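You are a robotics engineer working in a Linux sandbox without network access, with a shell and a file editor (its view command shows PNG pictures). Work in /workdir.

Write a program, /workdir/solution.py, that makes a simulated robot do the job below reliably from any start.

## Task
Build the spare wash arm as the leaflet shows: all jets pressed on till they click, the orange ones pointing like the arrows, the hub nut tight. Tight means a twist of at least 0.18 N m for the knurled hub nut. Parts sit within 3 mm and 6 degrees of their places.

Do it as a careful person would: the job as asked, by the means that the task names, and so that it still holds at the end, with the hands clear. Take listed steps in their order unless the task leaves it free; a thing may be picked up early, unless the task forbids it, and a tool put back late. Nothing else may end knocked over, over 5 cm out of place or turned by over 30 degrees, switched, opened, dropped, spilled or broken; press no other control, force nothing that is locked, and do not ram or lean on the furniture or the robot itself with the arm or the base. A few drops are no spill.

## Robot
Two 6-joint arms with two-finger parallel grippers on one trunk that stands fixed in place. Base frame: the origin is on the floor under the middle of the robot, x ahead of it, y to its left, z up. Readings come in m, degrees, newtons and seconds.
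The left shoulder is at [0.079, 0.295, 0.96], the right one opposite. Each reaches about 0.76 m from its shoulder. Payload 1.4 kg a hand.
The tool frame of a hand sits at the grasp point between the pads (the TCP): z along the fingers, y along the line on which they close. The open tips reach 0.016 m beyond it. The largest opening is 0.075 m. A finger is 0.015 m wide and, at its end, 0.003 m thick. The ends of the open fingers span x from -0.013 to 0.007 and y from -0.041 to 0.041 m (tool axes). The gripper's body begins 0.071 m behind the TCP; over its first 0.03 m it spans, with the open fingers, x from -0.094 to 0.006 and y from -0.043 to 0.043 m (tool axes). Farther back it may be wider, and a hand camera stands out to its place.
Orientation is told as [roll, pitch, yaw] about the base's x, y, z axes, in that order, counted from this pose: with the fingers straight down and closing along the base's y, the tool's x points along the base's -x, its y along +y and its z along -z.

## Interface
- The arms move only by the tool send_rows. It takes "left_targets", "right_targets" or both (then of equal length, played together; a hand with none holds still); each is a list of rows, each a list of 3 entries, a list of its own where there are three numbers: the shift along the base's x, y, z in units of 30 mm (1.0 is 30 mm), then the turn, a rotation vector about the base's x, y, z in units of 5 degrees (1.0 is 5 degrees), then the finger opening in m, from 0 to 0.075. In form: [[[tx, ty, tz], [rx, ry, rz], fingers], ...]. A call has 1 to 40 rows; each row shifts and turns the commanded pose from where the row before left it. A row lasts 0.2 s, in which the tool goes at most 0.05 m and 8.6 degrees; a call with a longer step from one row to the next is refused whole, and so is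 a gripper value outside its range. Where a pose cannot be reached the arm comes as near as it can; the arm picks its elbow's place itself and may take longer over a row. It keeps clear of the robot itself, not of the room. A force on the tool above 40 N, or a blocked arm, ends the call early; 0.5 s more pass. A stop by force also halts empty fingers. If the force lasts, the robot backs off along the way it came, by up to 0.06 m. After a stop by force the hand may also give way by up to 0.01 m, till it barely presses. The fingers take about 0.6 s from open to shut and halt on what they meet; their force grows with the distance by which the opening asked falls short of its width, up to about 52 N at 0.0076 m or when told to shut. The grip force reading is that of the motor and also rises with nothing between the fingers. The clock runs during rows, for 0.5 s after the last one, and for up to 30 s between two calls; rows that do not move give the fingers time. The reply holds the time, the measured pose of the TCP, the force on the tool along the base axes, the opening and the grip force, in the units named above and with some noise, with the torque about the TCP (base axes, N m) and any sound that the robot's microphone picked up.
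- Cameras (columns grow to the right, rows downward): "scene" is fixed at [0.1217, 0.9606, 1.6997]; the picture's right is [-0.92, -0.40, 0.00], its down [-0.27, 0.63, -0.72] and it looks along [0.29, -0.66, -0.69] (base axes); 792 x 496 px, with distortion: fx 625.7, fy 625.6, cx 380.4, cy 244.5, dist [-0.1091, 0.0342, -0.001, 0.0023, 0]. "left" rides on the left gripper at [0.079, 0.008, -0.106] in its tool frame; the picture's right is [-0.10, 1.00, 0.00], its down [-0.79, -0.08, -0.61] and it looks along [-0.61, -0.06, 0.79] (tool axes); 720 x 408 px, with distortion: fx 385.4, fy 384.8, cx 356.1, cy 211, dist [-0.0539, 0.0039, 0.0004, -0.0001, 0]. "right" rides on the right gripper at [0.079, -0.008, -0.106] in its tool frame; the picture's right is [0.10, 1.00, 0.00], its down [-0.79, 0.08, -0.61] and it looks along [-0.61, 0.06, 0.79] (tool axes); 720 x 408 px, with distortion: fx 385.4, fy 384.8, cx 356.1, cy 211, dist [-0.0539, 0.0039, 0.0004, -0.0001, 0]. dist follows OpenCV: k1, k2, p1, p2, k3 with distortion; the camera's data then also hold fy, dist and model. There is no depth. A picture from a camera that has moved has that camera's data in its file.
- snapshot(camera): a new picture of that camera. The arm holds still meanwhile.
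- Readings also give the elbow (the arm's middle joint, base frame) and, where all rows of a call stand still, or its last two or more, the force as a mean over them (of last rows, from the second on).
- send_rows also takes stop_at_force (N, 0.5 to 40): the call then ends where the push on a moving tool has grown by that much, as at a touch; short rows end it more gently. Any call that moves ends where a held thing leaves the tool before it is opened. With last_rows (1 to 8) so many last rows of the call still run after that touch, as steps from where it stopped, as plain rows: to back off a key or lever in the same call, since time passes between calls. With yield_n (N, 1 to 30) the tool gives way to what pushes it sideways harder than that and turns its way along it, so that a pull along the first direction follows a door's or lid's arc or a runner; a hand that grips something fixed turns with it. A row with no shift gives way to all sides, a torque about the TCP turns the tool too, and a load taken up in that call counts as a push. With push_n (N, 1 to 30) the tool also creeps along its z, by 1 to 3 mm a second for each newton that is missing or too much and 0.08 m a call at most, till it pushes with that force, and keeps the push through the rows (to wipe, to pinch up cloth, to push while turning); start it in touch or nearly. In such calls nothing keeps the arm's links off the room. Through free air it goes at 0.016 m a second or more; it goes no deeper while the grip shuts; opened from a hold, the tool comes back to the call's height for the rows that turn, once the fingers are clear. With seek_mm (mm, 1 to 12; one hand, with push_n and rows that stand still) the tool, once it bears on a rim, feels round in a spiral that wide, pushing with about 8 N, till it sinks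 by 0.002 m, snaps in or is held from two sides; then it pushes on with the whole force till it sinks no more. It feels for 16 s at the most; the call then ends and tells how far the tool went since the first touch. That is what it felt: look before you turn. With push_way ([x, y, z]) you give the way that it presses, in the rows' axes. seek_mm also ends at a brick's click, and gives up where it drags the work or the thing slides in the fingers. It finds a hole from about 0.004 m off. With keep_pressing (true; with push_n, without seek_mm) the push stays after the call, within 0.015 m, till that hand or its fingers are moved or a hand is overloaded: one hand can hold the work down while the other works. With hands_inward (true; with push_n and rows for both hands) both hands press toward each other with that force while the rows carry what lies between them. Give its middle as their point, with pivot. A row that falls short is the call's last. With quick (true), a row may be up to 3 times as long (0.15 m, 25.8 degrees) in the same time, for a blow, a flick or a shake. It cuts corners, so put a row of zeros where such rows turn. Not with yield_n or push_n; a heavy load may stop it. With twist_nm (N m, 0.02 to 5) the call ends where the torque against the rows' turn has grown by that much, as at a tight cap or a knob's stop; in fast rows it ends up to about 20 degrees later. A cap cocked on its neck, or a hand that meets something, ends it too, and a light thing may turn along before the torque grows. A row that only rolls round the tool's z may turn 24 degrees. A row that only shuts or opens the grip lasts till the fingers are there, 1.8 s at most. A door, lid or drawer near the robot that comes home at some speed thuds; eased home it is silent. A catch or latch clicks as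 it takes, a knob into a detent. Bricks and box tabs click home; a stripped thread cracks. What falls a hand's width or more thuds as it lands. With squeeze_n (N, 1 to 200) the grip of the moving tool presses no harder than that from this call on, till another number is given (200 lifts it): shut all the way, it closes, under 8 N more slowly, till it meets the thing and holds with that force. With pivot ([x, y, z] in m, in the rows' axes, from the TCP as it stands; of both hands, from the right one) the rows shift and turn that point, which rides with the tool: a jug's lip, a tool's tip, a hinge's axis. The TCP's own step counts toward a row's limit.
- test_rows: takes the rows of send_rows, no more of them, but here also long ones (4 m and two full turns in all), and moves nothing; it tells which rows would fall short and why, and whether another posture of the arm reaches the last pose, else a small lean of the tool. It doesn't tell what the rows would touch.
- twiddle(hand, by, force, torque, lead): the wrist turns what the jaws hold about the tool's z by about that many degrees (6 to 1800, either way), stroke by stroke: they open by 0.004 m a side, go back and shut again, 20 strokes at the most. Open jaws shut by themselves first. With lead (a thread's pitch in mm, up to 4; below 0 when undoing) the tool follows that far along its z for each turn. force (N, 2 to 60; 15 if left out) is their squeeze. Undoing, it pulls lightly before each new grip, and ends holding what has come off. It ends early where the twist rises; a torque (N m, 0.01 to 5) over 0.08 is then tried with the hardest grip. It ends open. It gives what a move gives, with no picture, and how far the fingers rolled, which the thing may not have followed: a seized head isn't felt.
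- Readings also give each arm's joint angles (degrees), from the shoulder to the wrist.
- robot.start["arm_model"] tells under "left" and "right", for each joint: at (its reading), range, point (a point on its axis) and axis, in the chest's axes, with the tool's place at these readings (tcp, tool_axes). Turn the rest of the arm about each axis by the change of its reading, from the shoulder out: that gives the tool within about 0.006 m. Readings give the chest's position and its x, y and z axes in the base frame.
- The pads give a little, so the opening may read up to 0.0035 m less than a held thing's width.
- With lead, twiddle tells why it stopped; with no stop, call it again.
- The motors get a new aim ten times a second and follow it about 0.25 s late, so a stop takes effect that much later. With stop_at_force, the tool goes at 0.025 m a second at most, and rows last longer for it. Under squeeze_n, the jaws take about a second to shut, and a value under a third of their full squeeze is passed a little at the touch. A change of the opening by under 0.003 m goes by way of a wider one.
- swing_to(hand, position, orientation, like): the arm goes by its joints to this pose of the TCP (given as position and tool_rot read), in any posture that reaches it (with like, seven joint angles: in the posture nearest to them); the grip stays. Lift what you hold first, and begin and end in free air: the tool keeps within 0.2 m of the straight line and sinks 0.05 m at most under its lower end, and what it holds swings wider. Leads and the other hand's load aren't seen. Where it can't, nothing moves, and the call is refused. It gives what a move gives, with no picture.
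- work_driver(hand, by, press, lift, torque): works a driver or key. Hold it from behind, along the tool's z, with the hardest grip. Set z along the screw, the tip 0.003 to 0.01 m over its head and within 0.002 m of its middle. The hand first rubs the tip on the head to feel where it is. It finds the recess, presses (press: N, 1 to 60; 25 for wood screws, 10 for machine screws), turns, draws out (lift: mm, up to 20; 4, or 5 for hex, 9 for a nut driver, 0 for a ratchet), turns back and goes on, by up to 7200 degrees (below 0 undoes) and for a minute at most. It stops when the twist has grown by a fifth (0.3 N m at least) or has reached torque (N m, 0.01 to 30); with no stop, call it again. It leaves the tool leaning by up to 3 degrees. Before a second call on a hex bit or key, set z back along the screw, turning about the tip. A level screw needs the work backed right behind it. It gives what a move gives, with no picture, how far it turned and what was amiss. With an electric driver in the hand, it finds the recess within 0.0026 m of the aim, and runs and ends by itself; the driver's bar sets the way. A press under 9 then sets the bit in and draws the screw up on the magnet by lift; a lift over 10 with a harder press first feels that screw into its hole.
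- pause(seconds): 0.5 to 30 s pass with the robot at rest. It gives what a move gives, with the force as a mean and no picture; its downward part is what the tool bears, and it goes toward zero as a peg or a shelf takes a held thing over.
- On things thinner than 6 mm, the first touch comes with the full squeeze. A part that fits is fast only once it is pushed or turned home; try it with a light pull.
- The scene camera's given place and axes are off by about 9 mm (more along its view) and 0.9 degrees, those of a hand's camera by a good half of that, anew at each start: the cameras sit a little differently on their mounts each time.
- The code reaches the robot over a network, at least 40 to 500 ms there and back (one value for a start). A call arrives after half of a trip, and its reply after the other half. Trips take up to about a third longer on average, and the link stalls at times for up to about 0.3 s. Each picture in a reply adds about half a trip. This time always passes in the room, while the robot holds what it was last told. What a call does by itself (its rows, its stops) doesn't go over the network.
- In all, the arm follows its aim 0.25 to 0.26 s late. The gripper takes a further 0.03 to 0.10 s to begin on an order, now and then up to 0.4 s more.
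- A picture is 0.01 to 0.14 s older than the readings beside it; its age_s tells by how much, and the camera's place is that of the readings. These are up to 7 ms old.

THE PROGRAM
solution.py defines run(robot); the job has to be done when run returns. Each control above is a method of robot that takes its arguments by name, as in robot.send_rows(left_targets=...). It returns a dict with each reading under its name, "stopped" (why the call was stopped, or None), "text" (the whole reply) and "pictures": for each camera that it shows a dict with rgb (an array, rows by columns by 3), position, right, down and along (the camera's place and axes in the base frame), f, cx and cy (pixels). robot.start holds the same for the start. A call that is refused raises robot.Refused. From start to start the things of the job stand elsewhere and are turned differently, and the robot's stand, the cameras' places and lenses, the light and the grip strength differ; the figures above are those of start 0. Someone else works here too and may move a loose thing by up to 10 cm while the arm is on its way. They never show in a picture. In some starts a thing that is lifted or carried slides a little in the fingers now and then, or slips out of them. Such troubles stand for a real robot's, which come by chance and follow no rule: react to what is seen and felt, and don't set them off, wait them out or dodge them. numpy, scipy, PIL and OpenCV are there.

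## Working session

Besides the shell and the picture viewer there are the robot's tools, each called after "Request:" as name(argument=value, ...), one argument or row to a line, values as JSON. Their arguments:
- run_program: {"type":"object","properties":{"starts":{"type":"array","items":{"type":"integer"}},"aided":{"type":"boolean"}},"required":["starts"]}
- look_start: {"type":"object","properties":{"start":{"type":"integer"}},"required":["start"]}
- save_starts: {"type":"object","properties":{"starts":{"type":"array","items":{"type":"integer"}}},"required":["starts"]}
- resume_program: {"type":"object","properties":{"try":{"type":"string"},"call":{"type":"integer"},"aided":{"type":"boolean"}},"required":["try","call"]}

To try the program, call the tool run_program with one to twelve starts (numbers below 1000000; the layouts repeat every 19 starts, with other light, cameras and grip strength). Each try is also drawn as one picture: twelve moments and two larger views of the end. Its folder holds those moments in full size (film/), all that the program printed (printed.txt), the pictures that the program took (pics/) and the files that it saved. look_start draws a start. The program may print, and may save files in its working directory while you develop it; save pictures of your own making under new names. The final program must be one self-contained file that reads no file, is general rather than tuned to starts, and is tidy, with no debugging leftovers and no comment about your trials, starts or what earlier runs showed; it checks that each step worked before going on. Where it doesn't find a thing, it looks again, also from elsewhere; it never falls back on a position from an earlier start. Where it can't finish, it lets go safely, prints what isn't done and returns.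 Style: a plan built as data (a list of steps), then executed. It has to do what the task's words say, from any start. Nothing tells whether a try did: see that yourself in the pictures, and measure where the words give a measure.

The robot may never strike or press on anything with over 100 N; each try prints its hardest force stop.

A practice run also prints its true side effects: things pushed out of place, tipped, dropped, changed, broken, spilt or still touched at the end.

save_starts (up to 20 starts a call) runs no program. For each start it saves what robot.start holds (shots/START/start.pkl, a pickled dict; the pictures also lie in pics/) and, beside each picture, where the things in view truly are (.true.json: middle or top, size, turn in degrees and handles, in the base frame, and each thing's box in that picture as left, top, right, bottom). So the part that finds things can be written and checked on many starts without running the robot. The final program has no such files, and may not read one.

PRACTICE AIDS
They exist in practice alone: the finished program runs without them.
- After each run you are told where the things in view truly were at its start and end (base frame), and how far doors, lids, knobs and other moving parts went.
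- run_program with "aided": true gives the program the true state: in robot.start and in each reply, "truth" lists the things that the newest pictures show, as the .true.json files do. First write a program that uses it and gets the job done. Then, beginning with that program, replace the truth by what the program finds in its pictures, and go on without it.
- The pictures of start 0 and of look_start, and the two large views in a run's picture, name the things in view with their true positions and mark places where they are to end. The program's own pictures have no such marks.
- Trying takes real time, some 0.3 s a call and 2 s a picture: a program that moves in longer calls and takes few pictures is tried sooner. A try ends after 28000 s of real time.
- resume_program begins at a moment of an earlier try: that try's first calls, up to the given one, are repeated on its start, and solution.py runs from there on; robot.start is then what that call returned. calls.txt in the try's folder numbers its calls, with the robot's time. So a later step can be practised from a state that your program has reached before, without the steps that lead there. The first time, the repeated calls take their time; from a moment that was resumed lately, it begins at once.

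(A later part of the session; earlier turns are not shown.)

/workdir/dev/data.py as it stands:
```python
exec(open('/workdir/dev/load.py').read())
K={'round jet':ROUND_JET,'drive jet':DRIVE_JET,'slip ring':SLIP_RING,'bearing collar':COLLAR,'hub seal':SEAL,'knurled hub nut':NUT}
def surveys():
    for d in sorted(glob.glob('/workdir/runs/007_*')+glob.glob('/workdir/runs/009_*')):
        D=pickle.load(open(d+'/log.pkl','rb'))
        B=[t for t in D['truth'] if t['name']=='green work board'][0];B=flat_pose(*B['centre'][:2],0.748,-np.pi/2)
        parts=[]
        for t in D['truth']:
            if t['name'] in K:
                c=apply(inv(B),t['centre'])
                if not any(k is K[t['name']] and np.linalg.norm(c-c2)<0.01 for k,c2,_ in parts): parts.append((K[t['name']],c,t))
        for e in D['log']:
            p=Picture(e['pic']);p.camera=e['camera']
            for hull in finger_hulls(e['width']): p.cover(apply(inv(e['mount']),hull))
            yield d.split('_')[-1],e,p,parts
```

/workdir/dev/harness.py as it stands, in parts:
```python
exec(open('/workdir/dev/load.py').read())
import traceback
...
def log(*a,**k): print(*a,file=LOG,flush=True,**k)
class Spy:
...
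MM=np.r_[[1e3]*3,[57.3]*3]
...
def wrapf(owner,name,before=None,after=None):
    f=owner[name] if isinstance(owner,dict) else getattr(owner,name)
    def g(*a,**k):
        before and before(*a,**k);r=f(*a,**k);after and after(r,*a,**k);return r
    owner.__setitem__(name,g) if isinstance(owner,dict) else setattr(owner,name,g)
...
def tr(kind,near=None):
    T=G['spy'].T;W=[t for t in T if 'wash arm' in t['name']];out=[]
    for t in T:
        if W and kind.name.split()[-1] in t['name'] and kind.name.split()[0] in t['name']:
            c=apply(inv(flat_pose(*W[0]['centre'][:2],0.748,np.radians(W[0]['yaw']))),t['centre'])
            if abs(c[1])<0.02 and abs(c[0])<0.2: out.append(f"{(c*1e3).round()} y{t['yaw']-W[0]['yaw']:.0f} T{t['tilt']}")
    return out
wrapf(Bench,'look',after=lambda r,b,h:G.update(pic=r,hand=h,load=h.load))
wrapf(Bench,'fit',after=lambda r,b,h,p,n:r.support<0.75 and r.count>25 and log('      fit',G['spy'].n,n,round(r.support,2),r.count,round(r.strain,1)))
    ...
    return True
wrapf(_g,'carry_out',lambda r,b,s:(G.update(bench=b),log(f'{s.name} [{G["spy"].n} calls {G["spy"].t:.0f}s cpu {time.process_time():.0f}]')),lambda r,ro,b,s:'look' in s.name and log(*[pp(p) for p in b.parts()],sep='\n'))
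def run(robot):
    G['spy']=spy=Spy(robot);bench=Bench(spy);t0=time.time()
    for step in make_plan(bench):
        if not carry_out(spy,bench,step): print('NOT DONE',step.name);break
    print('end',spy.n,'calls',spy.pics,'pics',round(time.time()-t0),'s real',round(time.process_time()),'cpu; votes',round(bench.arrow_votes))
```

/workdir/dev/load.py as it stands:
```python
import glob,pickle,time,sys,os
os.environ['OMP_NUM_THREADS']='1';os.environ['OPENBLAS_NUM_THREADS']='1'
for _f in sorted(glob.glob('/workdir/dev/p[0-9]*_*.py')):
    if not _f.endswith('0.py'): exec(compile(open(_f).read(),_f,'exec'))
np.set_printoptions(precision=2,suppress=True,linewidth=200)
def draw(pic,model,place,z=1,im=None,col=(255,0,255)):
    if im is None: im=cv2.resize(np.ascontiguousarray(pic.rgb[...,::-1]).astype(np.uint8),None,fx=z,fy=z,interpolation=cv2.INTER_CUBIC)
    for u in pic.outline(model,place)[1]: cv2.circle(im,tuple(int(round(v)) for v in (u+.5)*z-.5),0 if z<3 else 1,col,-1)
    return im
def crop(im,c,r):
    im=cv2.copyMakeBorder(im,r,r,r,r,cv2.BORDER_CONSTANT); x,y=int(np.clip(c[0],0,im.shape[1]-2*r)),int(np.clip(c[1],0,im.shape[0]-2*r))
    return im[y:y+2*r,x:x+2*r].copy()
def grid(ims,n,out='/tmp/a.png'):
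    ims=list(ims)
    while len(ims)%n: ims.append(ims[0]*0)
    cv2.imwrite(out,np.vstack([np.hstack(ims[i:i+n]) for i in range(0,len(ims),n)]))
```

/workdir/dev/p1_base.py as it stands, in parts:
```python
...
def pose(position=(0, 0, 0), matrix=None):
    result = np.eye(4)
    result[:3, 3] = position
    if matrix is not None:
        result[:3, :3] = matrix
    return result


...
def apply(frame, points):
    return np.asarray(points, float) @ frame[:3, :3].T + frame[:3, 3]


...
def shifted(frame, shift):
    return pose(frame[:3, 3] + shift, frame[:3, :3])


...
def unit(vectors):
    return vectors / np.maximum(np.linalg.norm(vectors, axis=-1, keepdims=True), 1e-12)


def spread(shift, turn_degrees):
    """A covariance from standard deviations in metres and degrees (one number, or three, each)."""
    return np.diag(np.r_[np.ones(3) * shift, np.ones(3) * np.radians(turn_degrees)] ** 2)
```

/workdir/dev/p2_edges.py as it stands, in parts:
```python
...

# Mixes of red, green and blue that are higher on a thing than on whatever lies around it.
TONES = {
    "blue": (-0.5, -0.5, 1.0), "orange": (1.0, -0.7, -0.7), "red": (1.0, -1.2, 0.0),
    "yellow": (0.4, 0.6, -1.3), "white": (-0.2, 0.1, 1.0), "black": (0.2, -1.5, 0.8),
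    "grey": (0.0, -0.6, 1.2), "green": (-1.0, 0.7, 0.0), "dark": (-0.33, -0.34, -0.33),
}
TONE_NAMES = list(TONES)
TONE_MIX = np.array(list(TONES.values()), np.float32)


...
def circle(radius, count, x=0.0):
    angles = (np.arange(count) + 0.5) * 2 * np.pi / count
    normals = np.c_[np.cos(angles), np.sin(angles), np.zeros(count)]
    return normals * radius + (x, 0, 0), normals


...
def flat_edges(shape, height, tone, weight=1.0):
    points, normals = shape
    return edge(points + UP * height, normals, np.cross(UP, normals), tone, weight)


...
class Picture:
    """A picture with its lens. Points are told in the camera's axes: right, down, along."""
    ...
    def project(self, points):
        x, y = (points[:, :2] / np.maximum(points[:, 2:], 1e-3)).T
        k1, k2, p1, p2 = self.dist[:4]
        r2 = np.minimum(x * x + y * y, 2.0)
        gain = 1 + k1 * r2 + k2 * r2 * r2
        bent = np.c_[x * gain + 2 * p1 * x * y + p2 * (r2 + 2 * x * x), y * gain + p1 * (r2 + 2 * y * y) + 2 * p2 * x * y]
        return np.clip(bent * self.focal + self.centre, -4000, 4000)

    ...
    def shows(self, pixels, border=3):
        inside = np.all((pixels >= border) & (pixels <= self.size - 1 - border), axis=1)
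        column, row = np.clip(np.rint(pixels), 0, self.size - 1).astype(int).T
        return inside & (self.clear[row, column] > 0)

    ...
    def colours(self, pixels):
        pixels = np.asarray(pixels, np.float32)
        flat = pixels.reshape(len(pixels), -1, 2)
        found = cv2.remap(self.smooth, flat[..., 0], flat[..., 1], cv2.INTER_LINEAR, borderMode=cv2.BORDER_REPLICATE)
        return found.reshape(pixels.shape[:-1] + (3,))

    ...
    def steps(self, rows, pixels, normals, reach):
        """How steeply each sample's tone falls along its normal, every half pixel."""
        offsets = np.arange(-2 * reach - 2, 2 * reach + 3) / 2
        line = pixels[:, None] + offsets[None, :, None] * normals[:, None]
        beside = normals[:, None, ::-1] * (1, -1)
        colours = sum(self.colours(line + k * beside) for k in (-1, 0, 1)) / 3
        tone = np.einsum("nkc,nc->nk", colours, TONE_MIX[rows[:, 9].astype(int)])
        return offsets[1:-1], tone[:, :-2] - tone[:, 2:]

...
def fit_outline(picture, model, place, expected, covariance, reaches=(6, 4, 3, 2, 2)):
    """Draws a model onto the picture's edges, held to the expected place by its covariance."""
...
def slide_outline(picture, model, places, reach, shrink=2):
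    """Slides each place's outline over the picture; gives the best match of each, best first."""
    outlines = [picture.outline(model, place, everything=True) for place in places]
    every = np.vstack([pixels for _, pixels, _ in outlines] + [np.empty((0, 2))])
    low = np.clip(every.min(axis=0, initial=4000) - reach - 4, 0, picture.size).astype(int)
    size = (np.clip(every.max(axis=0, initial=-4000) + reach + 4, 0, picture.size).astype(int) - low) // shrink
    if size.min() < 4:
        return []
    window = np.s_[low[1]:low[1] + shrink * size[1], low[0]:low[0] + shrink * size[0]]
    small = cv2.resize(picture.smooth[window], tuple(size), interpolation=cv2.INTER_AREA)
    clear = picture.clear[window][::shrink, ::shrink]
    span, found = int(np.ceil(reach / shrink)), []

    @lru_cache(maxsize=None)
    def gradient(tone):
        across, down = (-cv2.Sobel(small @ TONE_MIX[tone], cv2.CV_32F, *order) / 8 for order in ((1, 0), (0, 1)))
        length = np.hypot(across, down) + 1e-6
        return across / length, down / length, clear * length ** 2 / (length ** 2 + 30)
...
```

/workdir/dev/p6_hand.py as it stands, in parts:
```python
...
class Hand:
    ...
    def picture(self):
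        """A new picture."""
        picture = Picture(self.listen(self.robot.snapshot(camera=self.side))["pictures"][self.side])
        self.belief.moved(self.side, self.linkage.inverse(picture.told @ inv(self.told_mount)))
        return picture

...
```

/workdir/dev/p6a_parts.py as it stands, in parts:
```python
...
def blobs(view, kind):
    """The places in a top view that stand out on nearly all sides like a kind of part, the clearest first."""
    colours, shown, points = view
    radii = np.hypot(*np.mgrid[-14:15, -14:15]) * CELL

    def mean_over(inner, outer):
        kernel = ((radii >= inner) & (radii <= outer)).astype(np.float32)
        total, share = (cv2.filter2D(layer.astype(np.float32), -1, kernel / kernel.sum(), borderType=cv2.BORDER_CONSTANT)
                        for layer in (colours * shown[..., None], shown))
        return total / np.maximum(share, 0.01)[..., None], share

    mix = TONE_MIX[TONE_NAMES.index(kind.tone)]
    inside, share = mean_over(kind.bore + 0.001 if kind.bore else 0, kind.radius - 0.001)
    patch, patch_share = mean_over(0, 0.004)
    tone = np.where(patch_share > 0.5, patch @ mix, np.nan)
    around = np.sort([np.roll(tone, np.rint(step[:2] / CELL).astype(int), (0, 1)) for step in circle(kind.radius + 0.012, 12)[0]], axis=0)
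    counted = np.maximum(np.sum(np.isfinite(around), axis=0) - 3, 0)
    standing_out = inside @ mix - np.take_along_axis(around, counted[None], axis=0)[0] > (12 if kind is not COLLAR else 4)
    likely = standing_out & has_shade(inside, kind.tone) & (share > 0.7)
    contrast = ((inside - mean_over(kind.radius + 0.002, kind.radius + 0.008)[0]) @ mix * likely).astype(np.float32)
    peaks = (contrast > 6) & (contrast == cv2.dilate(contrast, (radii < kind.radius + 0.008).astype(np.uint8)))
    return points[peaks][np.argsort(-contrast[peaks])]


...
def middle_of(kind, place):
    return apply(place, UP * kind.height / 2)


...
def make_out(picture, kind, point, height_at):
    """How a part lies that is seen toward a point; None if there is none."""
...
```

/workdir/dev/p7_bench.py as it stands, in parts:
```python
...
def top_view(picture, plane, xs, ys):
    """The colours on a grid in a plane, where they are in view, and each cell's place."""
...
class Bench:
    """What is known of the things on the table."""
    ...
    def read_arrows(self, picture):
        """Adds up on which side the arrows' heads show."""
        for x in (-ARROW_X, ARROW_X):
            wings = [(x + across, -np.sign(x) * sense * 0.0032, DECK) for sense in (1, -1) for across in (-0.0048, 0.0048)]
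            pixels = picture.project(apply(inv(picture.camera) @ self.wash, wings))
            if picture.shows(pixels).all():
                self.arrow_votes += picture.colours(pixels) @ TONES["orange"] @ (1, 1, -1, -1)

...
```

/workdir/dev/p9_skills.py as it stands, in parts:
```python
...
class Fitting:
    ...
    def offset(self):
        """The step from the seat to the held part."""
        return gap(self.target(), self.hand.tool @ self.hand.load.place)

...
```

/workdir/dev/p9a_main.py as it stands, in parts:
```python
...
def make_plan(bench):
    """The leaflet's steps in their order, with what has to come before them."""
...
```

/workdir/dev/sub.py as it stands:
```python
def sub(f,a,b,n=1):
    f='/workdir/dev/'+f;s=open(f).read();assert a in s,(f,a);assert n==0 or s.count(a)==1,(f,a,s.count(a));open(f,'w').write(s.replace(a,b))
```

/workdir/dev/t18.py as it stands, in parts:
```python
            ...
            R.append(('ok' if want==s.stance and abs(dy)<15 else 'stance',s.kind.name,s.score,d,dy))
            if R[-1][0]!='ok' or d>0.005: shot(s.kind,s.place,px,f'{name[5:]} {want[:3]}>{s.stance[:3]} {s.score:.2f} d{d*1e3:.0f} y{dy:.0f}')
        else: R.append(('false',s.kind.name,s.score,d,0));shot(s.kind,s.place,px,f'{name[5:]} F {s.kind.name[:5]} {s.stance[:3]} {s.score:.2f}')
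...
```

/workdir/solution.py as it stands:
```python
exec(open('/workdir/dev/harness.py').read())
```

View /tmp/a.png

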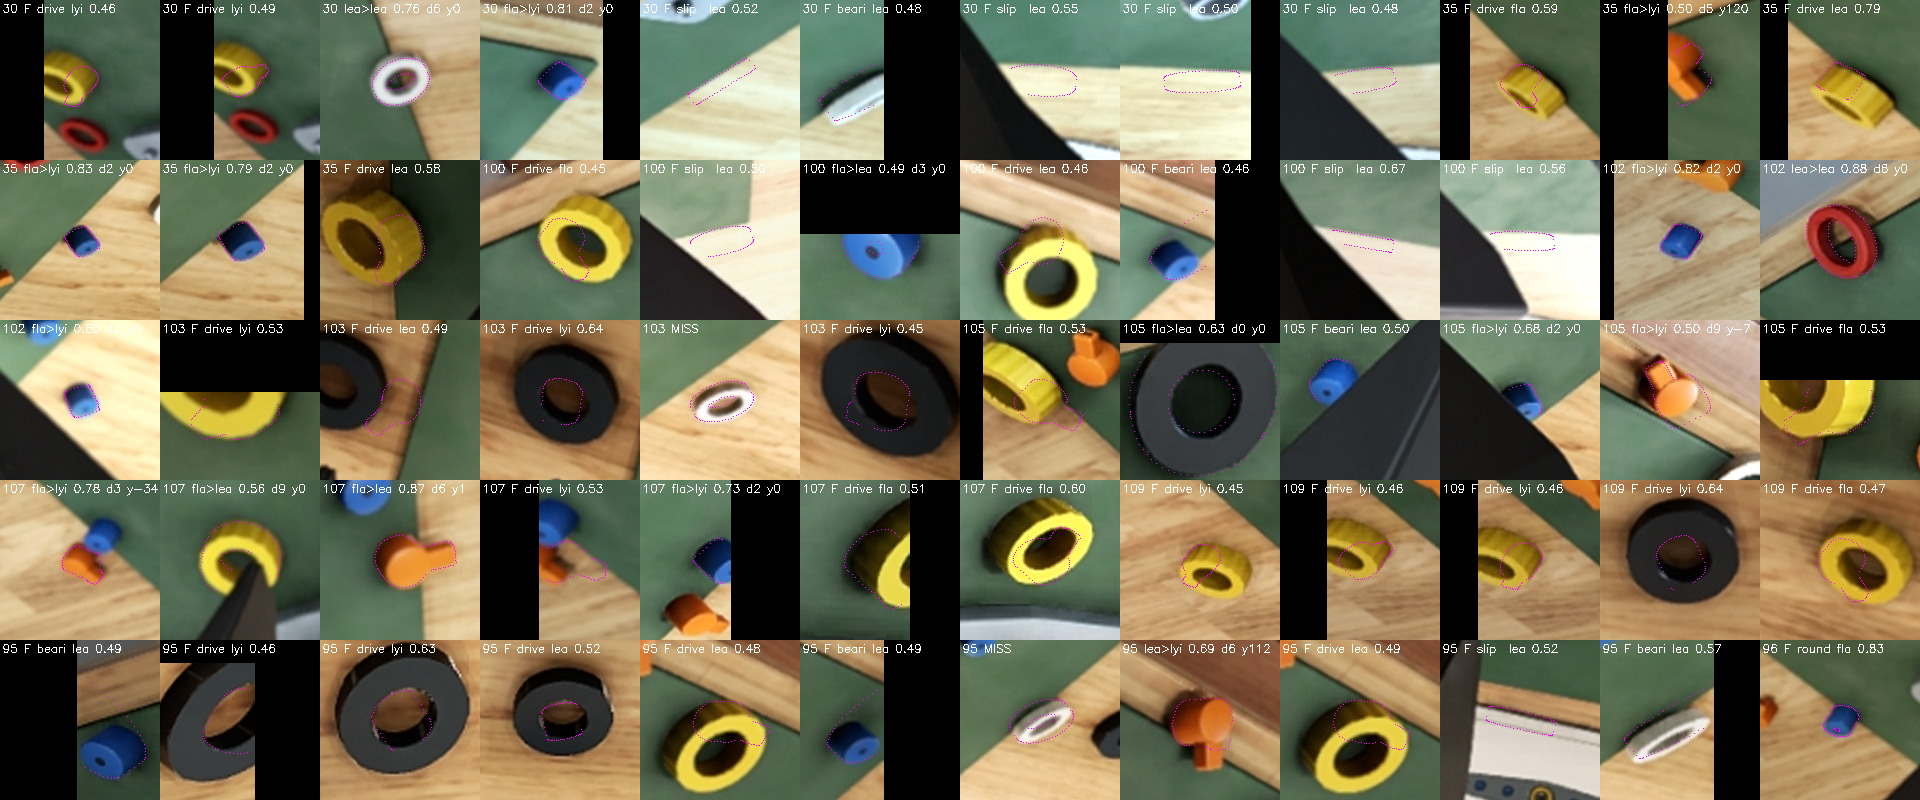

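```bash
cd /workdir/runs/017_start4; ls pics | grep png | tr '\n' ' '; grep -n snapshot calls.txt | cut -d: -f1 | tr '\n' ' '; cat pics/004_left.json
```

```text
000_left.png 000_right.png 000_scene.png 004_left.png 006_left.png 009_left.png 011_left.png 014_left.png 016_left.png 020_right.png 023_right.png 025_right.png 028_right.png 030_right.png 033_right.png 037_left.png 039_left.png 048_left.png 050_left.png 054_left.png 066_left.png 069_left.png 071_left.png 078_left.png 080_left.png 084_left.png 103_left.png 105_left.png 108_left.png 117_left.png 120_left.png 123_left.png 138_left.png 142_right.png 144_right.png 150_right.png 152_right.png 155_right.png 163_right.png 166_right.png 178_right.png 182_right.png 188_right.png 192_right.png 198_right.png 201_right.png 208_right.png 211_right.png 220_right.png 227_right.png 229_right.png 231_right.png 236_right.png 239_right.png 242_right.png 256_right.png 259_left.png 261_left.png 268_left.png 270_left.png 273_left.png 285_left.png 289_right.png 291_right.png 299_right.png 302_right.png 305_right.png 322_right.png 325_left.png 327_left.png 336_left.png 338_left.png 340_left.png 347_left.png 349_left.png 352_left.png 363_left.png 366_left.png 368_left.png 371_left.png 373_left.png 376_left.png 378_left.png 380_left.png 384_left.png 386_left.png 389_left.png 391_left.png 394_left.png 397_left.png 399_left.png 403_left.png 405_left.png 407_left.png 3 5 7 9 11 13 16 18 20 22 24 26 29 31 38 40 43 53 55 57 62 64 67 83 85 87 95 97 100 113 116 118 123 125 128 135 138 149 152 158 161 167 170 176 179 187 193 195 197 202 204 207 220 223 225 231 233 236 247 250 252 260 262 265 281 284 286 294 296 298 304 306 309 320 322 324 327 329 332 334 336 339 341 344 346 349 352 354 357 359 361 {"position": [0.2964, 0.1697, 1.0991], "right":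 [0.3385, 0.9409, 0.0107], "down": [0.6737, -0.2503, 0.6953], "along": [0.6569, -0.2282, -0.7186], "f": 385.4, "cx": 356.1, "cy": 211.0, "fy": 384.8, "dist": [-0.0539, 0.0039, 0.0004, -0.0001, 0], "model": "radial", "age_s": 0.042}
```

```bash
cd /workdir/runs/017_start4; python - <<'E'
import cv2,numpy as np,glob
F=sorted(f for f in glob.glob('pics/*.png') if '000_' not in f);C=[int(l.split()[0]) for l in open('calls.txt') if 'snapshot' in l];M=dict(zip(C,F))
ims=[cv2.imread(M[n]) for n in (125,128,135,138,204,207)]
ims=[cv2.resize(i[130:350,220:480],None,fx=2,fy=2,interpolation=cv2.INTER_CUBIC) for i in ims]
cv2.imwrite('/tmp/a.png',np.vstack([np.hstack(ims[:3]),np.hstack(ims[3:])]))
E
```

```text
(no output)
```

View /tmp/a.png

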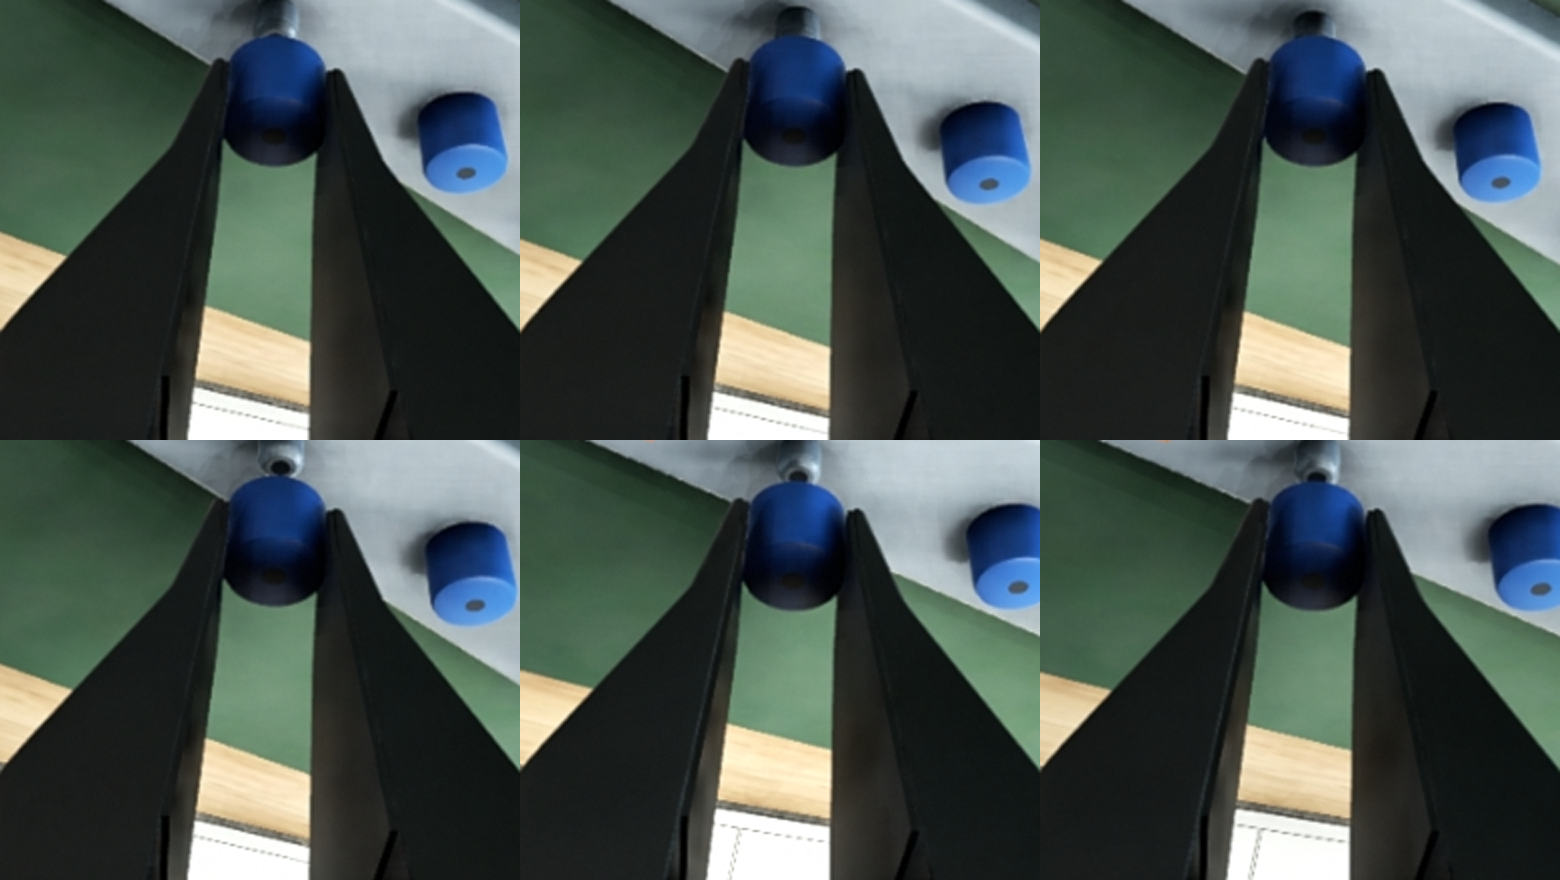

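```bash
cd /workdir/dev; cat >> load.py <<'E'
import copy
def _plain(o):
    if isinstance(o,Kind): return ('KIND',o.name)
    if isinstance(o,(Sighting,Load)): return (type(o).__name__,[_plain(v) for v in o])
    if isinstance(o,tuple): return ('T',[_plain(v) for v in o])
    if isinstance(o,list): return [_plain(v) for v in o]
    return copy.deepcopy(o)
def _back(o):
    if isinstance(o,tuple):
        if o[0]=='KIND': return [k for k in STOCK if k.name==o[1]][0]
        v=[_back(x) for x in o[1]];return tuple(v) if o[0]=='T' else globals()[o[0]](*v)
    if isinstance(o,list): return [_back(v) for v in o]
    return copy.deepcopy(o)
def dump(b):
    f=lambda o,no:{k:_plain(v) for k,v in o.__dict__.items() if k not in no}
    d=dict(bench=f(b,('belief','hands')),belief=f(b.belief,('linkages',)),hands=[f(h,('robot','belief','linkage','reply')) for h in b.hands])
    for h,e in zip(b.hands,d['hands']): e['reply']={k:v for k,v in h.reply.items() if k!='pictures'}
    return d
def restore(b,d):
    for o,e in zip([b,b.belief]+b.hands,[d['bench'],d['belief']]+d['hands']): o.__dict__.update({k:_back(v) for k,v in e.items()})
    return b
def records(folder):
    out=[]
    with open(folder+'/states.pkl','rb') as f:
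        while True:
            try: out.append(pickle.load(f))
            except Exception: return out
class Still:
    def __init__(s,start): s.start=start
def looks(folder):
    """Yields (record, bench before the look, hand, picture data) of a run."""
    import json
    R=records(folder);F=sorted((f for f in glob.glob(folder+'/pics/*.png') if '/000_' not in f),key=lambda f:int(os.path.basename(f).split('_')[0]))
    F=F[len(F)-max([r['k'] for r in R if r['what']=='look']+[0]):] if R[0].get('resumed') else F
    for r in R[1:]:
        if r['what']!='look': continue
        def get(r=r):
            f=F[r['k']-1];data=json.load(open(f[:-3]+'json'));data['rgb']=cv2.imread(f)[...,::-1].copy()
            robot=Still(R[0]['start']);robot.snapshot=lambda camera:dict(text='',pictures={camera:data})
            b=restore(Bench(robot),r['state']);return b,b.hands[r['side']=='right']
        yield r,get
E
python - <<'E'
exec(open('/workdir/dev/sub.py').read())
sub('harness.py',"wrapf(Bench,'look',after=lambda r,b,h:G.update(pic=r,hand=h,load=h.load))",
"""ST=open('states.pkl','wb')
def keep(**k): pickle.dump(k,ST);ST.flush()
def after_look(r,b,h):
    G.update(pic=r,hand=h,load=h.load);s=G['spy'];keep(what='look',n=s.n,k=s.pics,side=h.side,state=G['before'],truth=s.T,caller=[f.name for f in traceback.extract_stack() if f.name not in('g','<lambda>','after_look')][-3:])
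    f=G.get('fitting')
    if f and h.load and f.hand is h and np.linalg.norm(f.offset()[:2])<0.02: log('      look',s.n,f.offset()*MM,'true',[t for t in tr(f.kind) if abs(float(t[1:].split()[0])-f.seat[0,3]*1e3)<15])
wrapf(Bench,'look',lambda b,h:G.update(before=dump(b)),after_look)
wrapf(Fitting,'__init__',after=lambda r,f,*a:G.update(fitting=f))
def after_send(r,h,*a,**k):
    f=G.get('fitting')
    if f and h.load and f.hand is h and np.linalg.norm(f.offset()[:2])<0.02: log('        ',G['spy'].n,[x.name for x in traceback.extract_stack() if x.name in('trim','line','lean_on','relax','go')],f.offset()*MM,'F',np.array(h.reply[h.side+'_ft_force']))
wrapf(Hand,'send',after=after_send)""")
sub('harness.py','out.append(f"{(c*1e3).round()} y','out.append(f"[{c[0]*1e3:.1f} {c[1]*1e3:.1f} {c[2]*1e3:.0f}] y')
sub('harness.py',"(G.update(bench=b),log(","(G.update(bench=b,fitting=None),keep(what='step',n=G['spy'].n,name=s.name,state=dump(b)),log(")
sub('harness.py',"""    G['spy']=spy=Spy(robot);bench=Bench(spy);t0=time.time()
    for step in make_plan(bench):
""","""    G['spy']=spy=Spy(robot);t0=time.time();first=None;opt=eval(open('/workdir/dev/options.py').read())
    if robot.start['time_s']>1:
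        R=records(glob.glob(f"/workdir/runs/{opt['resume'][0]}_*")[0]);r=[r for r in R if r['what']=='step' and r['n']==opt['resume'][1]][-1]
        spy.start=R[0]['start'];spy.n=r['n'];first=r['name']
    keep(what='start',start=spy.start,resumed=bool(first));bench=Bench(spy);plan=make_plan(bench)
    if first: restore(bench,r['state']);plan=plan[[s.name for s in plan].index(first):]
    for step in plan[:opt.get('steps',99)]:
""")
E
echo "{}" > options.py
cat > t24.py <<'E'
exec(open('/workdir/dev/load.py').read())
F=sorted(f for f in glob.glob('/workdir/runs/017_start4/pics/*.png') if '000_' not in f);C=[int(l.split()[0]) for l in open('/workdir/runs/017_start4/calls.txt') if 'snapshot' in l];M=dict(zip(C,F))
rows=[]
for n in (324,329,207,262,306):
    im=cv2.GaussianBlur(cv2.imread(M[n])[...,::-1].astype(np.float32),(0,0),.6)[70:330,200:520];L=np.log(im+12)*60
    t=lambda a:np.clip((a-np.median(a))*3+128,0,255).astype(np.uint8)[...,None].repeat(3,2)
    rows+=[im[...,::-1].astype(np.uint8)]+[t(a) for a in ((im@TONES['black'],L@(0.3,-1.6,1.0),L@(0,-1.3,1.2)) if n>320 else (im@TONES['blue'],L@TONES['blue'],L@TONES['dark']) if n==207 else  (im@TONES['orange'],L@(1,-.5,-.5),L@TONES['dark'])if n==262 else (im@TONES['white'],L@TONES['white'],L@TONES['grey']))]
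grid(rows,4)
E
python t24.py
```

```text
(no output)
```

View /tmp/a.png

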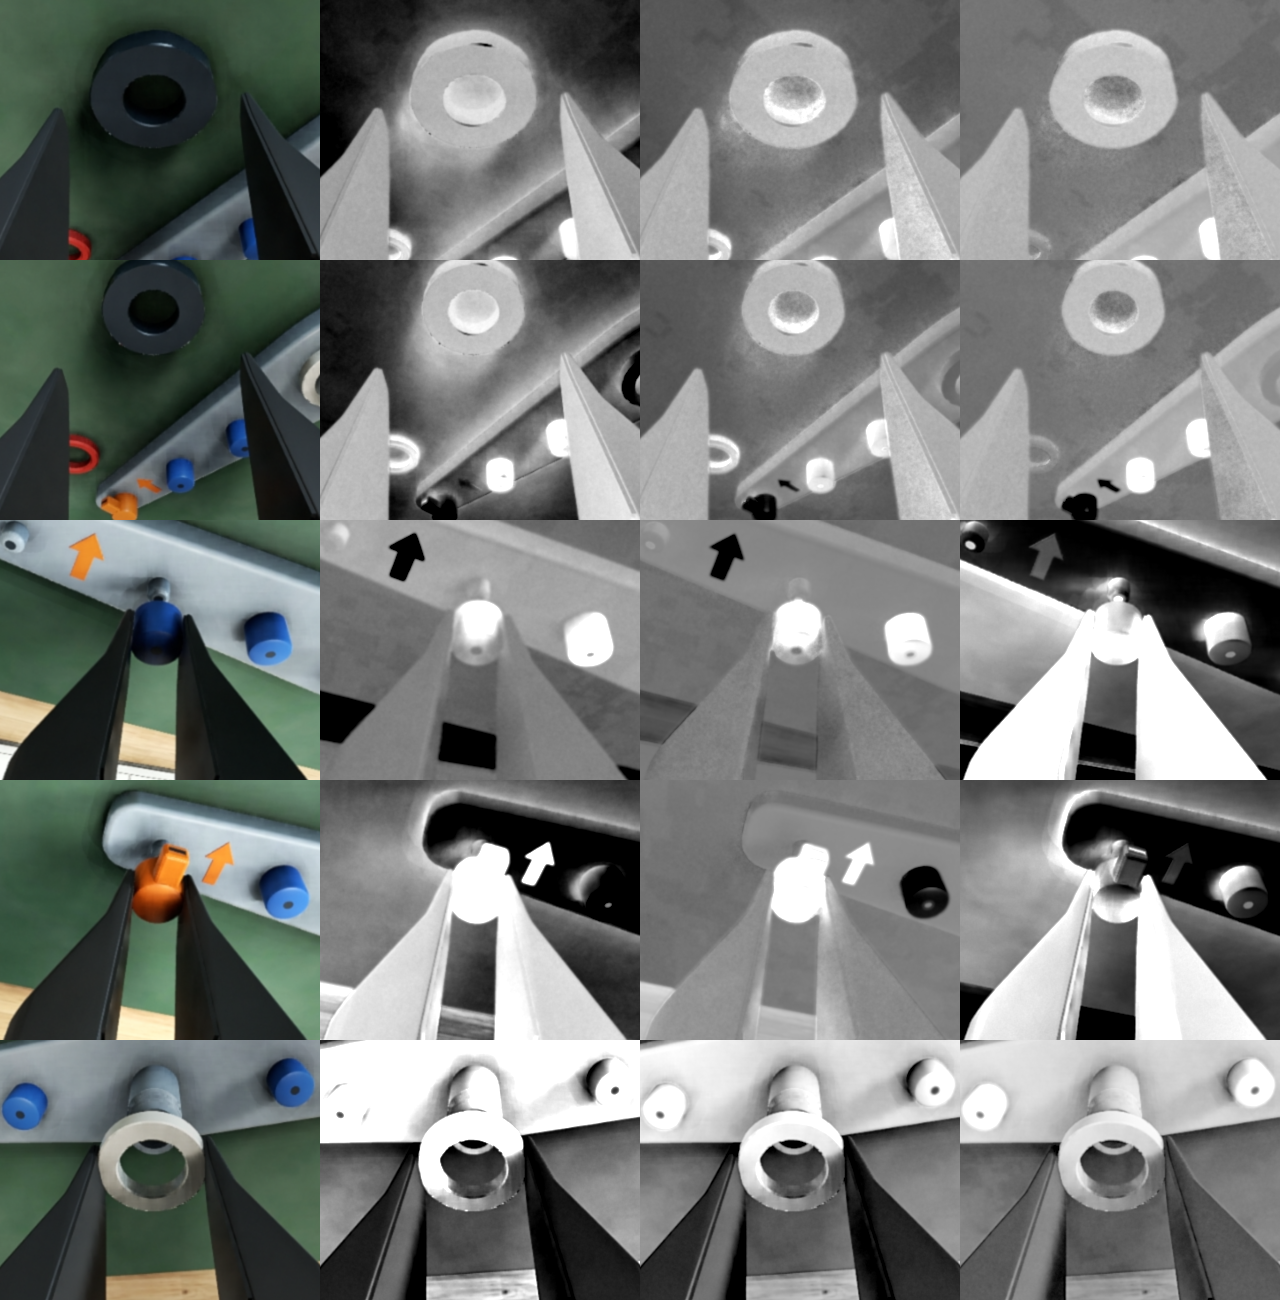

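```bash
cd /workdir/dev; cat t21.py; python - <<'E'
exec(open('/workdir/dev/sub.py').read())
sub('p2_edges.py','''# Mixes of red, green and blue that are higher on a thing than on whatever lies around it.
TONES = {
    "blue": (-0.5, -0.5, 1.0), "orange": (1.0, -0.7, -0.7), "red": (1.0, -1.2, 0.0),
    "yellow": (0.4, 0.6, -1.3), "white": (-0.2, 0.1, 1.0), "black": (0.2, -1.5, 0.8),
    "grey": (0.0, -0.6, 1.2), "green": (-1.0, 0.7, 0.0), "dark": (-0.33, -0.34, -0.33),
}
TONE_NAMES = list(TONES)
TONE_MIX = np.array(list(TONES.values()), np.float32)
''','''# Mixes of red, green and blue, and of their logarithms, that are higher on a thing than on whatever lies around it.
TONES = {
    "blue": (-0.5, -0.5, 1.0, 0, 0, 0), "orange": (1.0, -0.7, -0.7, 0, 0, 0), "red": (1.0, -1.2, 0.0, 0, 0, 0),
    "yellow": (0.4, 0.6, -1.3, 0, 0, 0), "white": (-0.2, 0.1, 1.0, 0, 0, 0), "black": (0, -0.1, 0, 0, -70, 70),
    "grey": (0.0, -0.6, 1.2, 0, 0, 0), "green": (-1.0, 0.7, 0.0, 0, 0, 0), "dark": (-0.33, -0.34, -0.33, 0, 0, 0),
}
TONE_NAMES = list(TONES)
TONE_MIX = np.array(list(TONES.values()), np.float32)


def channels(colours):
    return np.concatenate([colours, np.log(np.maximum(colours, 0) + 12)], axis=-1)
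''')
sub('p2_edges.py','np.einsum("nkc,nc->nk", colours, ','np.einsum("nkc,nc->nk", channels(colours), ')
sub('p2_edges.py','small = cv2.resize(picture.smooth[window], tuple(size), interpolation=cv2.INTER_AREA)','small = channels(cv2.resize(picture.smooth[window], tuple(size), interpolation=cv2.INTER_AREA))')
sub('p6a_parts.py','''    mix = TONE_MIX[TONE_NAMES.index(kind.tone)]
''','''    def tone_of(means):
        return channels(means) @ TONES[kind.tone]

''')
sub('p6a_parts.py','patch @ mix','tone_of(patch)')
sub('p6a_parts.py','inside @ mix - np.take_along_axis(around, counted[None], axis=0)[0] > (12 if kind is not COLLAR else 4)','tone_of(inside) - np.take_along_axis(around, counted[None], axis=0)[0] > 12')
sub('p6a_parts.py','((inside - mean_over(kind.radius + 0.002, kind.radius + 0.008)[0]) @ mix * likely)','((tone_of(inside) - tone_of(mean_over(kind.radius + 0.002, kind.radius + 0.008)[0])) * likely)')
sub('p7_bench.py','picture.colours(pixels) @ TONES["orange"]','channels(picture.colours(pixels)) @ TONES["orange"]')
E
time python t21.py 2>&1 | tail -40
```

```text
exec(open('/workdir/dev/data.py').read())
class FB(Bench):
    board=wash=None
    def __init__(s): s.mounted=[];s.loose=[]
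import itertools
for name,g in itertools.groupby(surveys(),key=lambda a:a[0]):
    if len(sys.argv)>1 and name not in sys.argv[1:]: continue
    b=FB();t0=time.time()
    for _,e,p,parts in g:
        b.board,b.wash=e['board'],e['wash'];b.take_stock(p)
    out=[];used=set()
    for s in b.loose:
        c=middle_of(s.kind,s.place)+(s.place[:3,0]*0.0055 if s.kind is DRIVE_JET else 0)
        d,i=min((np.linalg.norm(c-c2),i) for i,(k,c2,t) in enumerate(parts) if k is s.kind);t=parts[i][2];used.add(i)
        want='flat' if t['tilt']<5 else 'leaning' if t['tilt']<60 else 'lying'
        if d>0.004 or want!=s.stance: out.append(f'{s.kind.name} {want}>{s.stance} {s.score:.2f} d{d*1e3:.0f}')
    print(name,len(b.loose),round(time.time()-t0,1),out,[(parts[i][0].name,parts[i][1].round(2)) for i in range(len(parts)) if i not in used])
start30 9 7.8 [] [('bearing collar', array([-0.02, -0.16,  0.01]))]
start35 10 12.8 [] []
start100 10 10.4 [] []
start102 10 9.1 [] []
start103 10 9.8 [] []
start105 10 9.4 [] []
start107 10 7.2 [] []
start109 10 7.3 [] []
start95 10 6.9 [] []
start96 10 13.9 ['hub nut flat>leaning 0.75 d6'] []
start97 10 11.1 [] []
start98 10 8.0 [] []
real	1m54.366s
user	1m52.025s
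sys	0m1.978s
```

```bash
cd /workdir/dev; cat > t25.py <<'E'
exec(open('/workdir/dev/data.py').read())
class FB(Bench):
    board=wash=None
    def __init__(s): s.mounted=[];s.loose=[]
ims=[]
for name,e,p,parts in surveys():
    b=FB();b.board,b.wash=e['board'],e['wash']
    for k,c,t in parts:
        if k is not COLLAR: continue
        pt=apply(b.board,c);px=p.project(apply(inv(p.camera),pt[None]))
        if not p.shows(px,15)[0] or unit(p.camera[:3,3]-pt)[2]<0.6: continue
        s=make_out(p,k,pt,b.height_at)
        v=top_view(p,shifted(b.board,UP*0.008),np.arange(-0.55,0.55,CELL),np.arange(-0.25,0.22,CELL));sp=blobs(v,k)
        d=[i for i,q in enumerate(sp) if np.linalg.norm(q-pt)<0.015]
        im=draw(p,partial(part_edges,k),inv(p.camera)@s.place) if s else p.rgb[...,::-1].astype(np.uint8).copy()
        im=crop(im,px[0],75);cv2.putText(im,f'{name[5:]} {d} '+(f'{s.stance[:3]} {s.score:.2f}' if s else 'no'),(2,12),0,0.45,(255,255,255));ims.append(im)
grid(ims,10)
E
python t25.py
```

```text
(no output)
```

View /tmp/a.png

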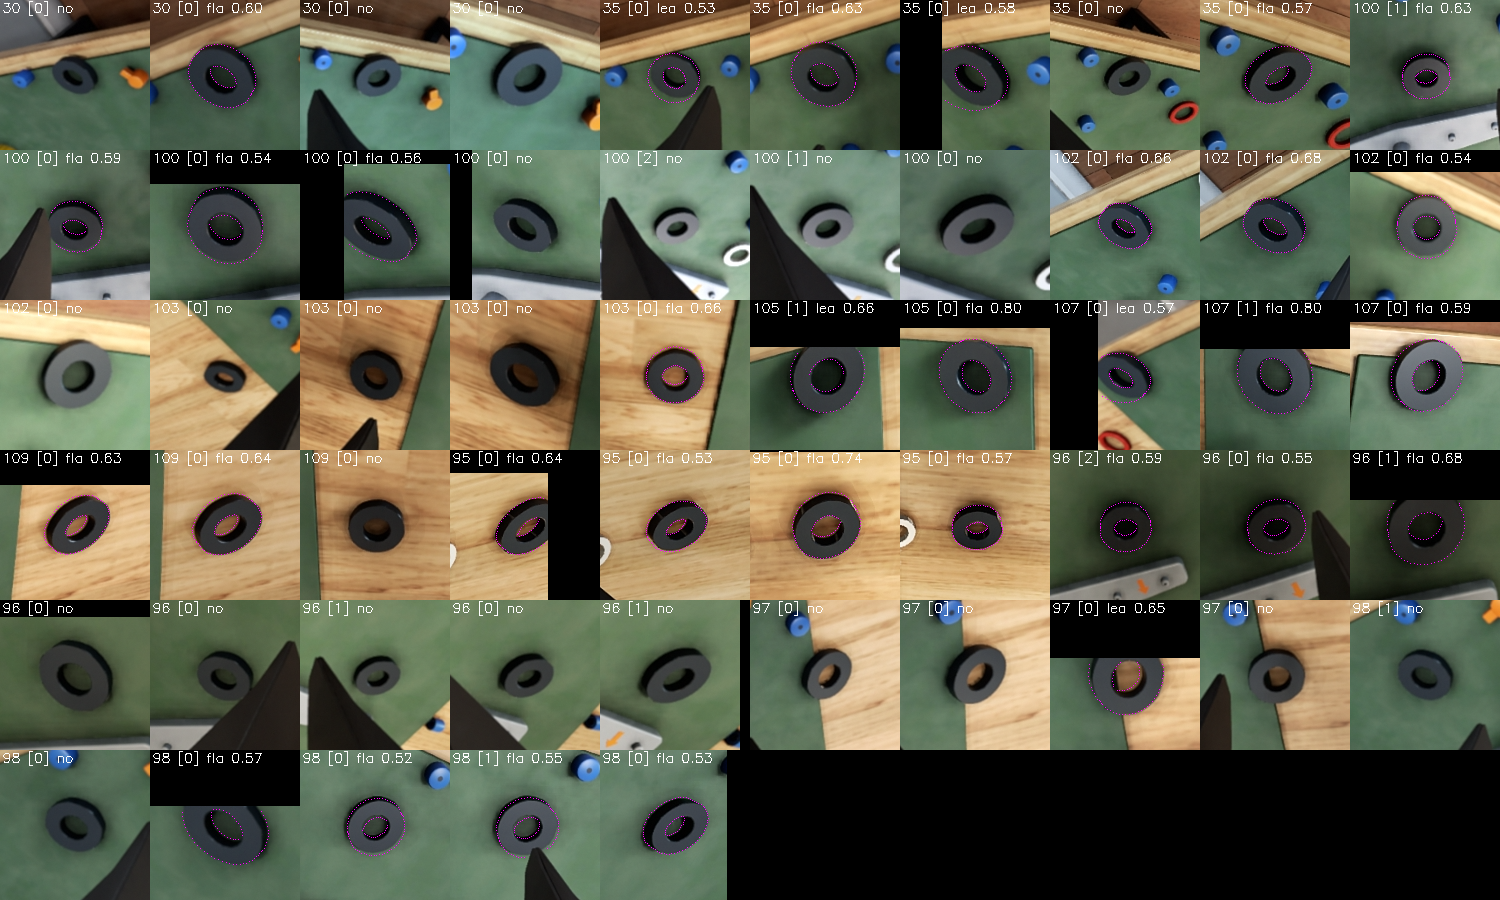

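```bash
cd /workdir/dev; cat > t26.py <<'E'
exec(open('/workdir/dev/data.py').read())
import json
class FB(Bench):
    board=wash=None
    def __init__(s): s.mounted=[];s.loose=[]
cases=[]
for name,e,p,parts in surveys():
    b=FB();b.board,b.wash=e['board'],e['wash']
    for k,c,t in parts:
        if k is not COLLAR: continue
        pt=apply(b.board,c);px=p.project(apply(inv(p.camera),pt[None]))
        if p.shows(px,15)[0] and unit(p.camera[:3,3]-pt)[2]>0.6: cases.append((p,pt,b.height_at,t['tilt']>5))
F=sorted(f for f in glob.glob('/workdir/runs/017_start4/pics/*.png') if '000_' not in f);C=[int(l.split()[0]) for l in open('/workdir/runs/017_start4/calls.txt') if 'snapshot' in l];M=dict(zip(C,F))
for n in (322,324,329,334,336,341,346,349,361):
    d=json.load(open(M[n][:-3]+'json'));d['rgb']=cv2.imread(M[n])[...,::-1];p=Picture(d)
    pt=np.array([0.386,0.073,0.754]);best=None
    v=top_view(p,pose(UP*0.756),np.arange(0.3,0.5,CELL),np.arange(-0.05,0.2,CELL));sp=blobs(v,COLLAR);pt=min(sp,key=lambda q:np.linalg.norm(q-pt))
    o=[]
    for z in np.arange(0.73,0.775,0.002):
        g=inv(p.camera)@pose(p.camera[:3,3]+(pt-p.camera[:3,3])*(z+0.008-p.camera[2,3])/(pt[2]-p.camera[2,3])-UP*0.008)
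        f=fit_outline(p,partial(part_edges,COLLAR),g,g,spread((0.005,0.005,0.01),3),(10,6,4,3,2));o.append((f.support,f.place))
    p.camera=inv(max(o,key=lambda a:a[0])[1]);cases.append((p,np.array([0,0,0.006]),lambda pts,m=0:np.zeros(np.shape(pts)[:-1]),False))
old=Picture.steps;oldb=bore_edges
def mk(mode):
    def steps(self,rows,pixels,normals,reach):
        offsets = np.arange(-2 * reach - 2, 2 * reach + 3) / 2
        line = pixels[:, None] + offsets[None, :, None] * normals[:, None]
        beside = normals[:, None, ::-1] * (1, -1)
        c = sum(self.colours(line + k * beside) for k in (-1, 0, 1)) / 3
        d=c[:,:-2]-c[:,2:];t=channels(c)@TONES['black'];lg=t[:,:-2]-t[:,2:]
        if mode=='lin': s=d@(0.2,-1.5,0.8)
        if mode=='any': s=np.linalg.norm(d,axis=-1)
        if mode=='any.7': s=0.7*np.linalg.norm(d,axis=-1)
        if mode=='gate': s=np.linalg.norm(d,axis=-1)*np.clip(0.3+cv2.GaussianBlur(lg,(9,1),2)/4,0,1)
        if mode=='sum': s=0.5*np.linalg.norm(d,axis=-1)+0.5*lg
        return offsets[1:-1],s
    return steps
def fullb(kind,eye):
    pts,n=circle(kind.bore,40);return flat_edges((pts,-n),kind.height*(eye[2]>0),kind.tone)
for mode in('lin','any','any.7','gate','sum'):
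  for bore in(oldb,fullb):
    if mode=='lin' and bore is fullb: continue
    Picture.steps=mk(mode);bore_edges=bore;S=[make_out(p,COLLAR,pt,h) for p,pt,h,l in cases]
    sc=np.array([s.score if s else 0 for s in S]);er=[np.linalg.norm(middle_of(COLLAR,s.place)-c[1])*1e3 for s,c in zip(S,cases) if s]
    print(mode,bore.__name__,'miss',(sc==0).sum(),'pct',np.percentile(sc,[10,25,50,75]),'wrong',sum((s.stance=='leaning')!=c[3] for s,c in zip(S,cases) if s),'err',np.percentile(er,[50,90]),sc[-9:])
E
python t26.py
```

```text
lin bore_edges miss 7 pct [0.15 0.65 0.74 0.79] wrong 1 err [0.89 1.73] [0.51 0.   0.   0.51 0.   0.   0.5  0.   0.  ]
any bore_edges miss 0 pct [0.75 0.78 0.83 0.87] wrong 0 err [0.8 1.6] [0.8  0.75 0.78 0.78 0.77 0.76 0.8  0.78 0.76]
any fullb miss 0 pct [0.77 0.8  0.83 0.88] wrong 0 err [0.77 1.68] [0.82 0.76 0.8  0.78 0.76 0.77 0.81 0.78 0.76]
any.7 bore_edges miss 0 pct [0.72 0.75 0.81 0.86] wrong 0 err [0.8  1.59] [0.77 0.71 0.74 0.74 0.72 0.72 0.76 0.74 0.72]
any.7 fullb miss 0 pct [0.74 0.78 0.82 0.86] wrong 0 err [0.75 1.7 ] [0.79 0.74 0.78 0.75 0.73 0.74 0.78 0.76 0.73]
gate bore_edges miss 0 pct [0.76 0.79 0.83 0.88] wrong 0 err [0.87 1.7 ] [0.82 0.75 0.78 0.79 0.77 0.77 0.8  0.78 0.77]
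gate fullb miss 0 pct [0.67 0.69 0.73 0.78] wrong 0 err [0.81 1.45] [0.71 0.66 0.7  0.69 0.68 0.69 0.71 0.7  0.69]
sum bore_edges miss 0 pct [0.76 0.8  0.83 0.87] wrong 0 err [0.92 1.59] [0.83 0.79 0.83 0.81 0.81 0.82 0.84 0.83 0.8 ]
sum fullb miss 0 pct [0.78 0.8  0.84 0.87] wrong 0 err [0.78 1.63] [0.83 0.79 0.84 0.8  0.79 0.82 0.84 0.82 0.8 ]
```

```bash
cd /workdir/dev; python - <<'E'
exec(open('/workdir/dev/sub.py').read())
sub('p2_edges.py','''TONE_MIX = np.array(list(TONES.values()), np.float32)
''','''TONE_MIX = np.array(list(TONES.values()), np.float32)
# How much a contrast of any kind counts too, for things that may be lighter or darker than their surroundings.
ANY_CONTRAST = np.array([{"black": 0.7}.get(name, 0) for name in TONES], np.float32)
''')
sub('p2_edges.py','"black": (0, -0.1, 0, 0, -70, 70)','"black": (0, -0.07, 0, 0, -50, 50)')
sub('p2_edges.py','''        tone = np.einsum("nkc,nc->nk", channels(colours), TONE_MIX[rows[:, 9].astype(int)])
        return offsets[1:-1], tone[:, :-2] - tone[:, 2:]
''','''        tones = rows[:, 9].astype(int)
        tone = np.einsum("nkc,nc->nk", channels(colours), TONE_MIX[tones])
        contrast = np.linalg.norm(colours[:, :-2] - colours[:, 2:], axis=-1)
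        return offsets[1:-1], tone[:, :-2] - tone[:, 2:] + ANY_CONTRAST[tones, None] * contrast
''')
sub('p6a_parts.py','axis=0)[0] > 12','axis=0)[0] > (8 if kind is COLLAR else 12)')
E
python t21.py start30 start96 start100 start98
```

```text
start30 10 6.6 [] []
start100 10 8.0 [] []
start96 10 11.3 ['hub nut flat>leaning 0.75 d6'] []
start98 10 5.9 [] []
```

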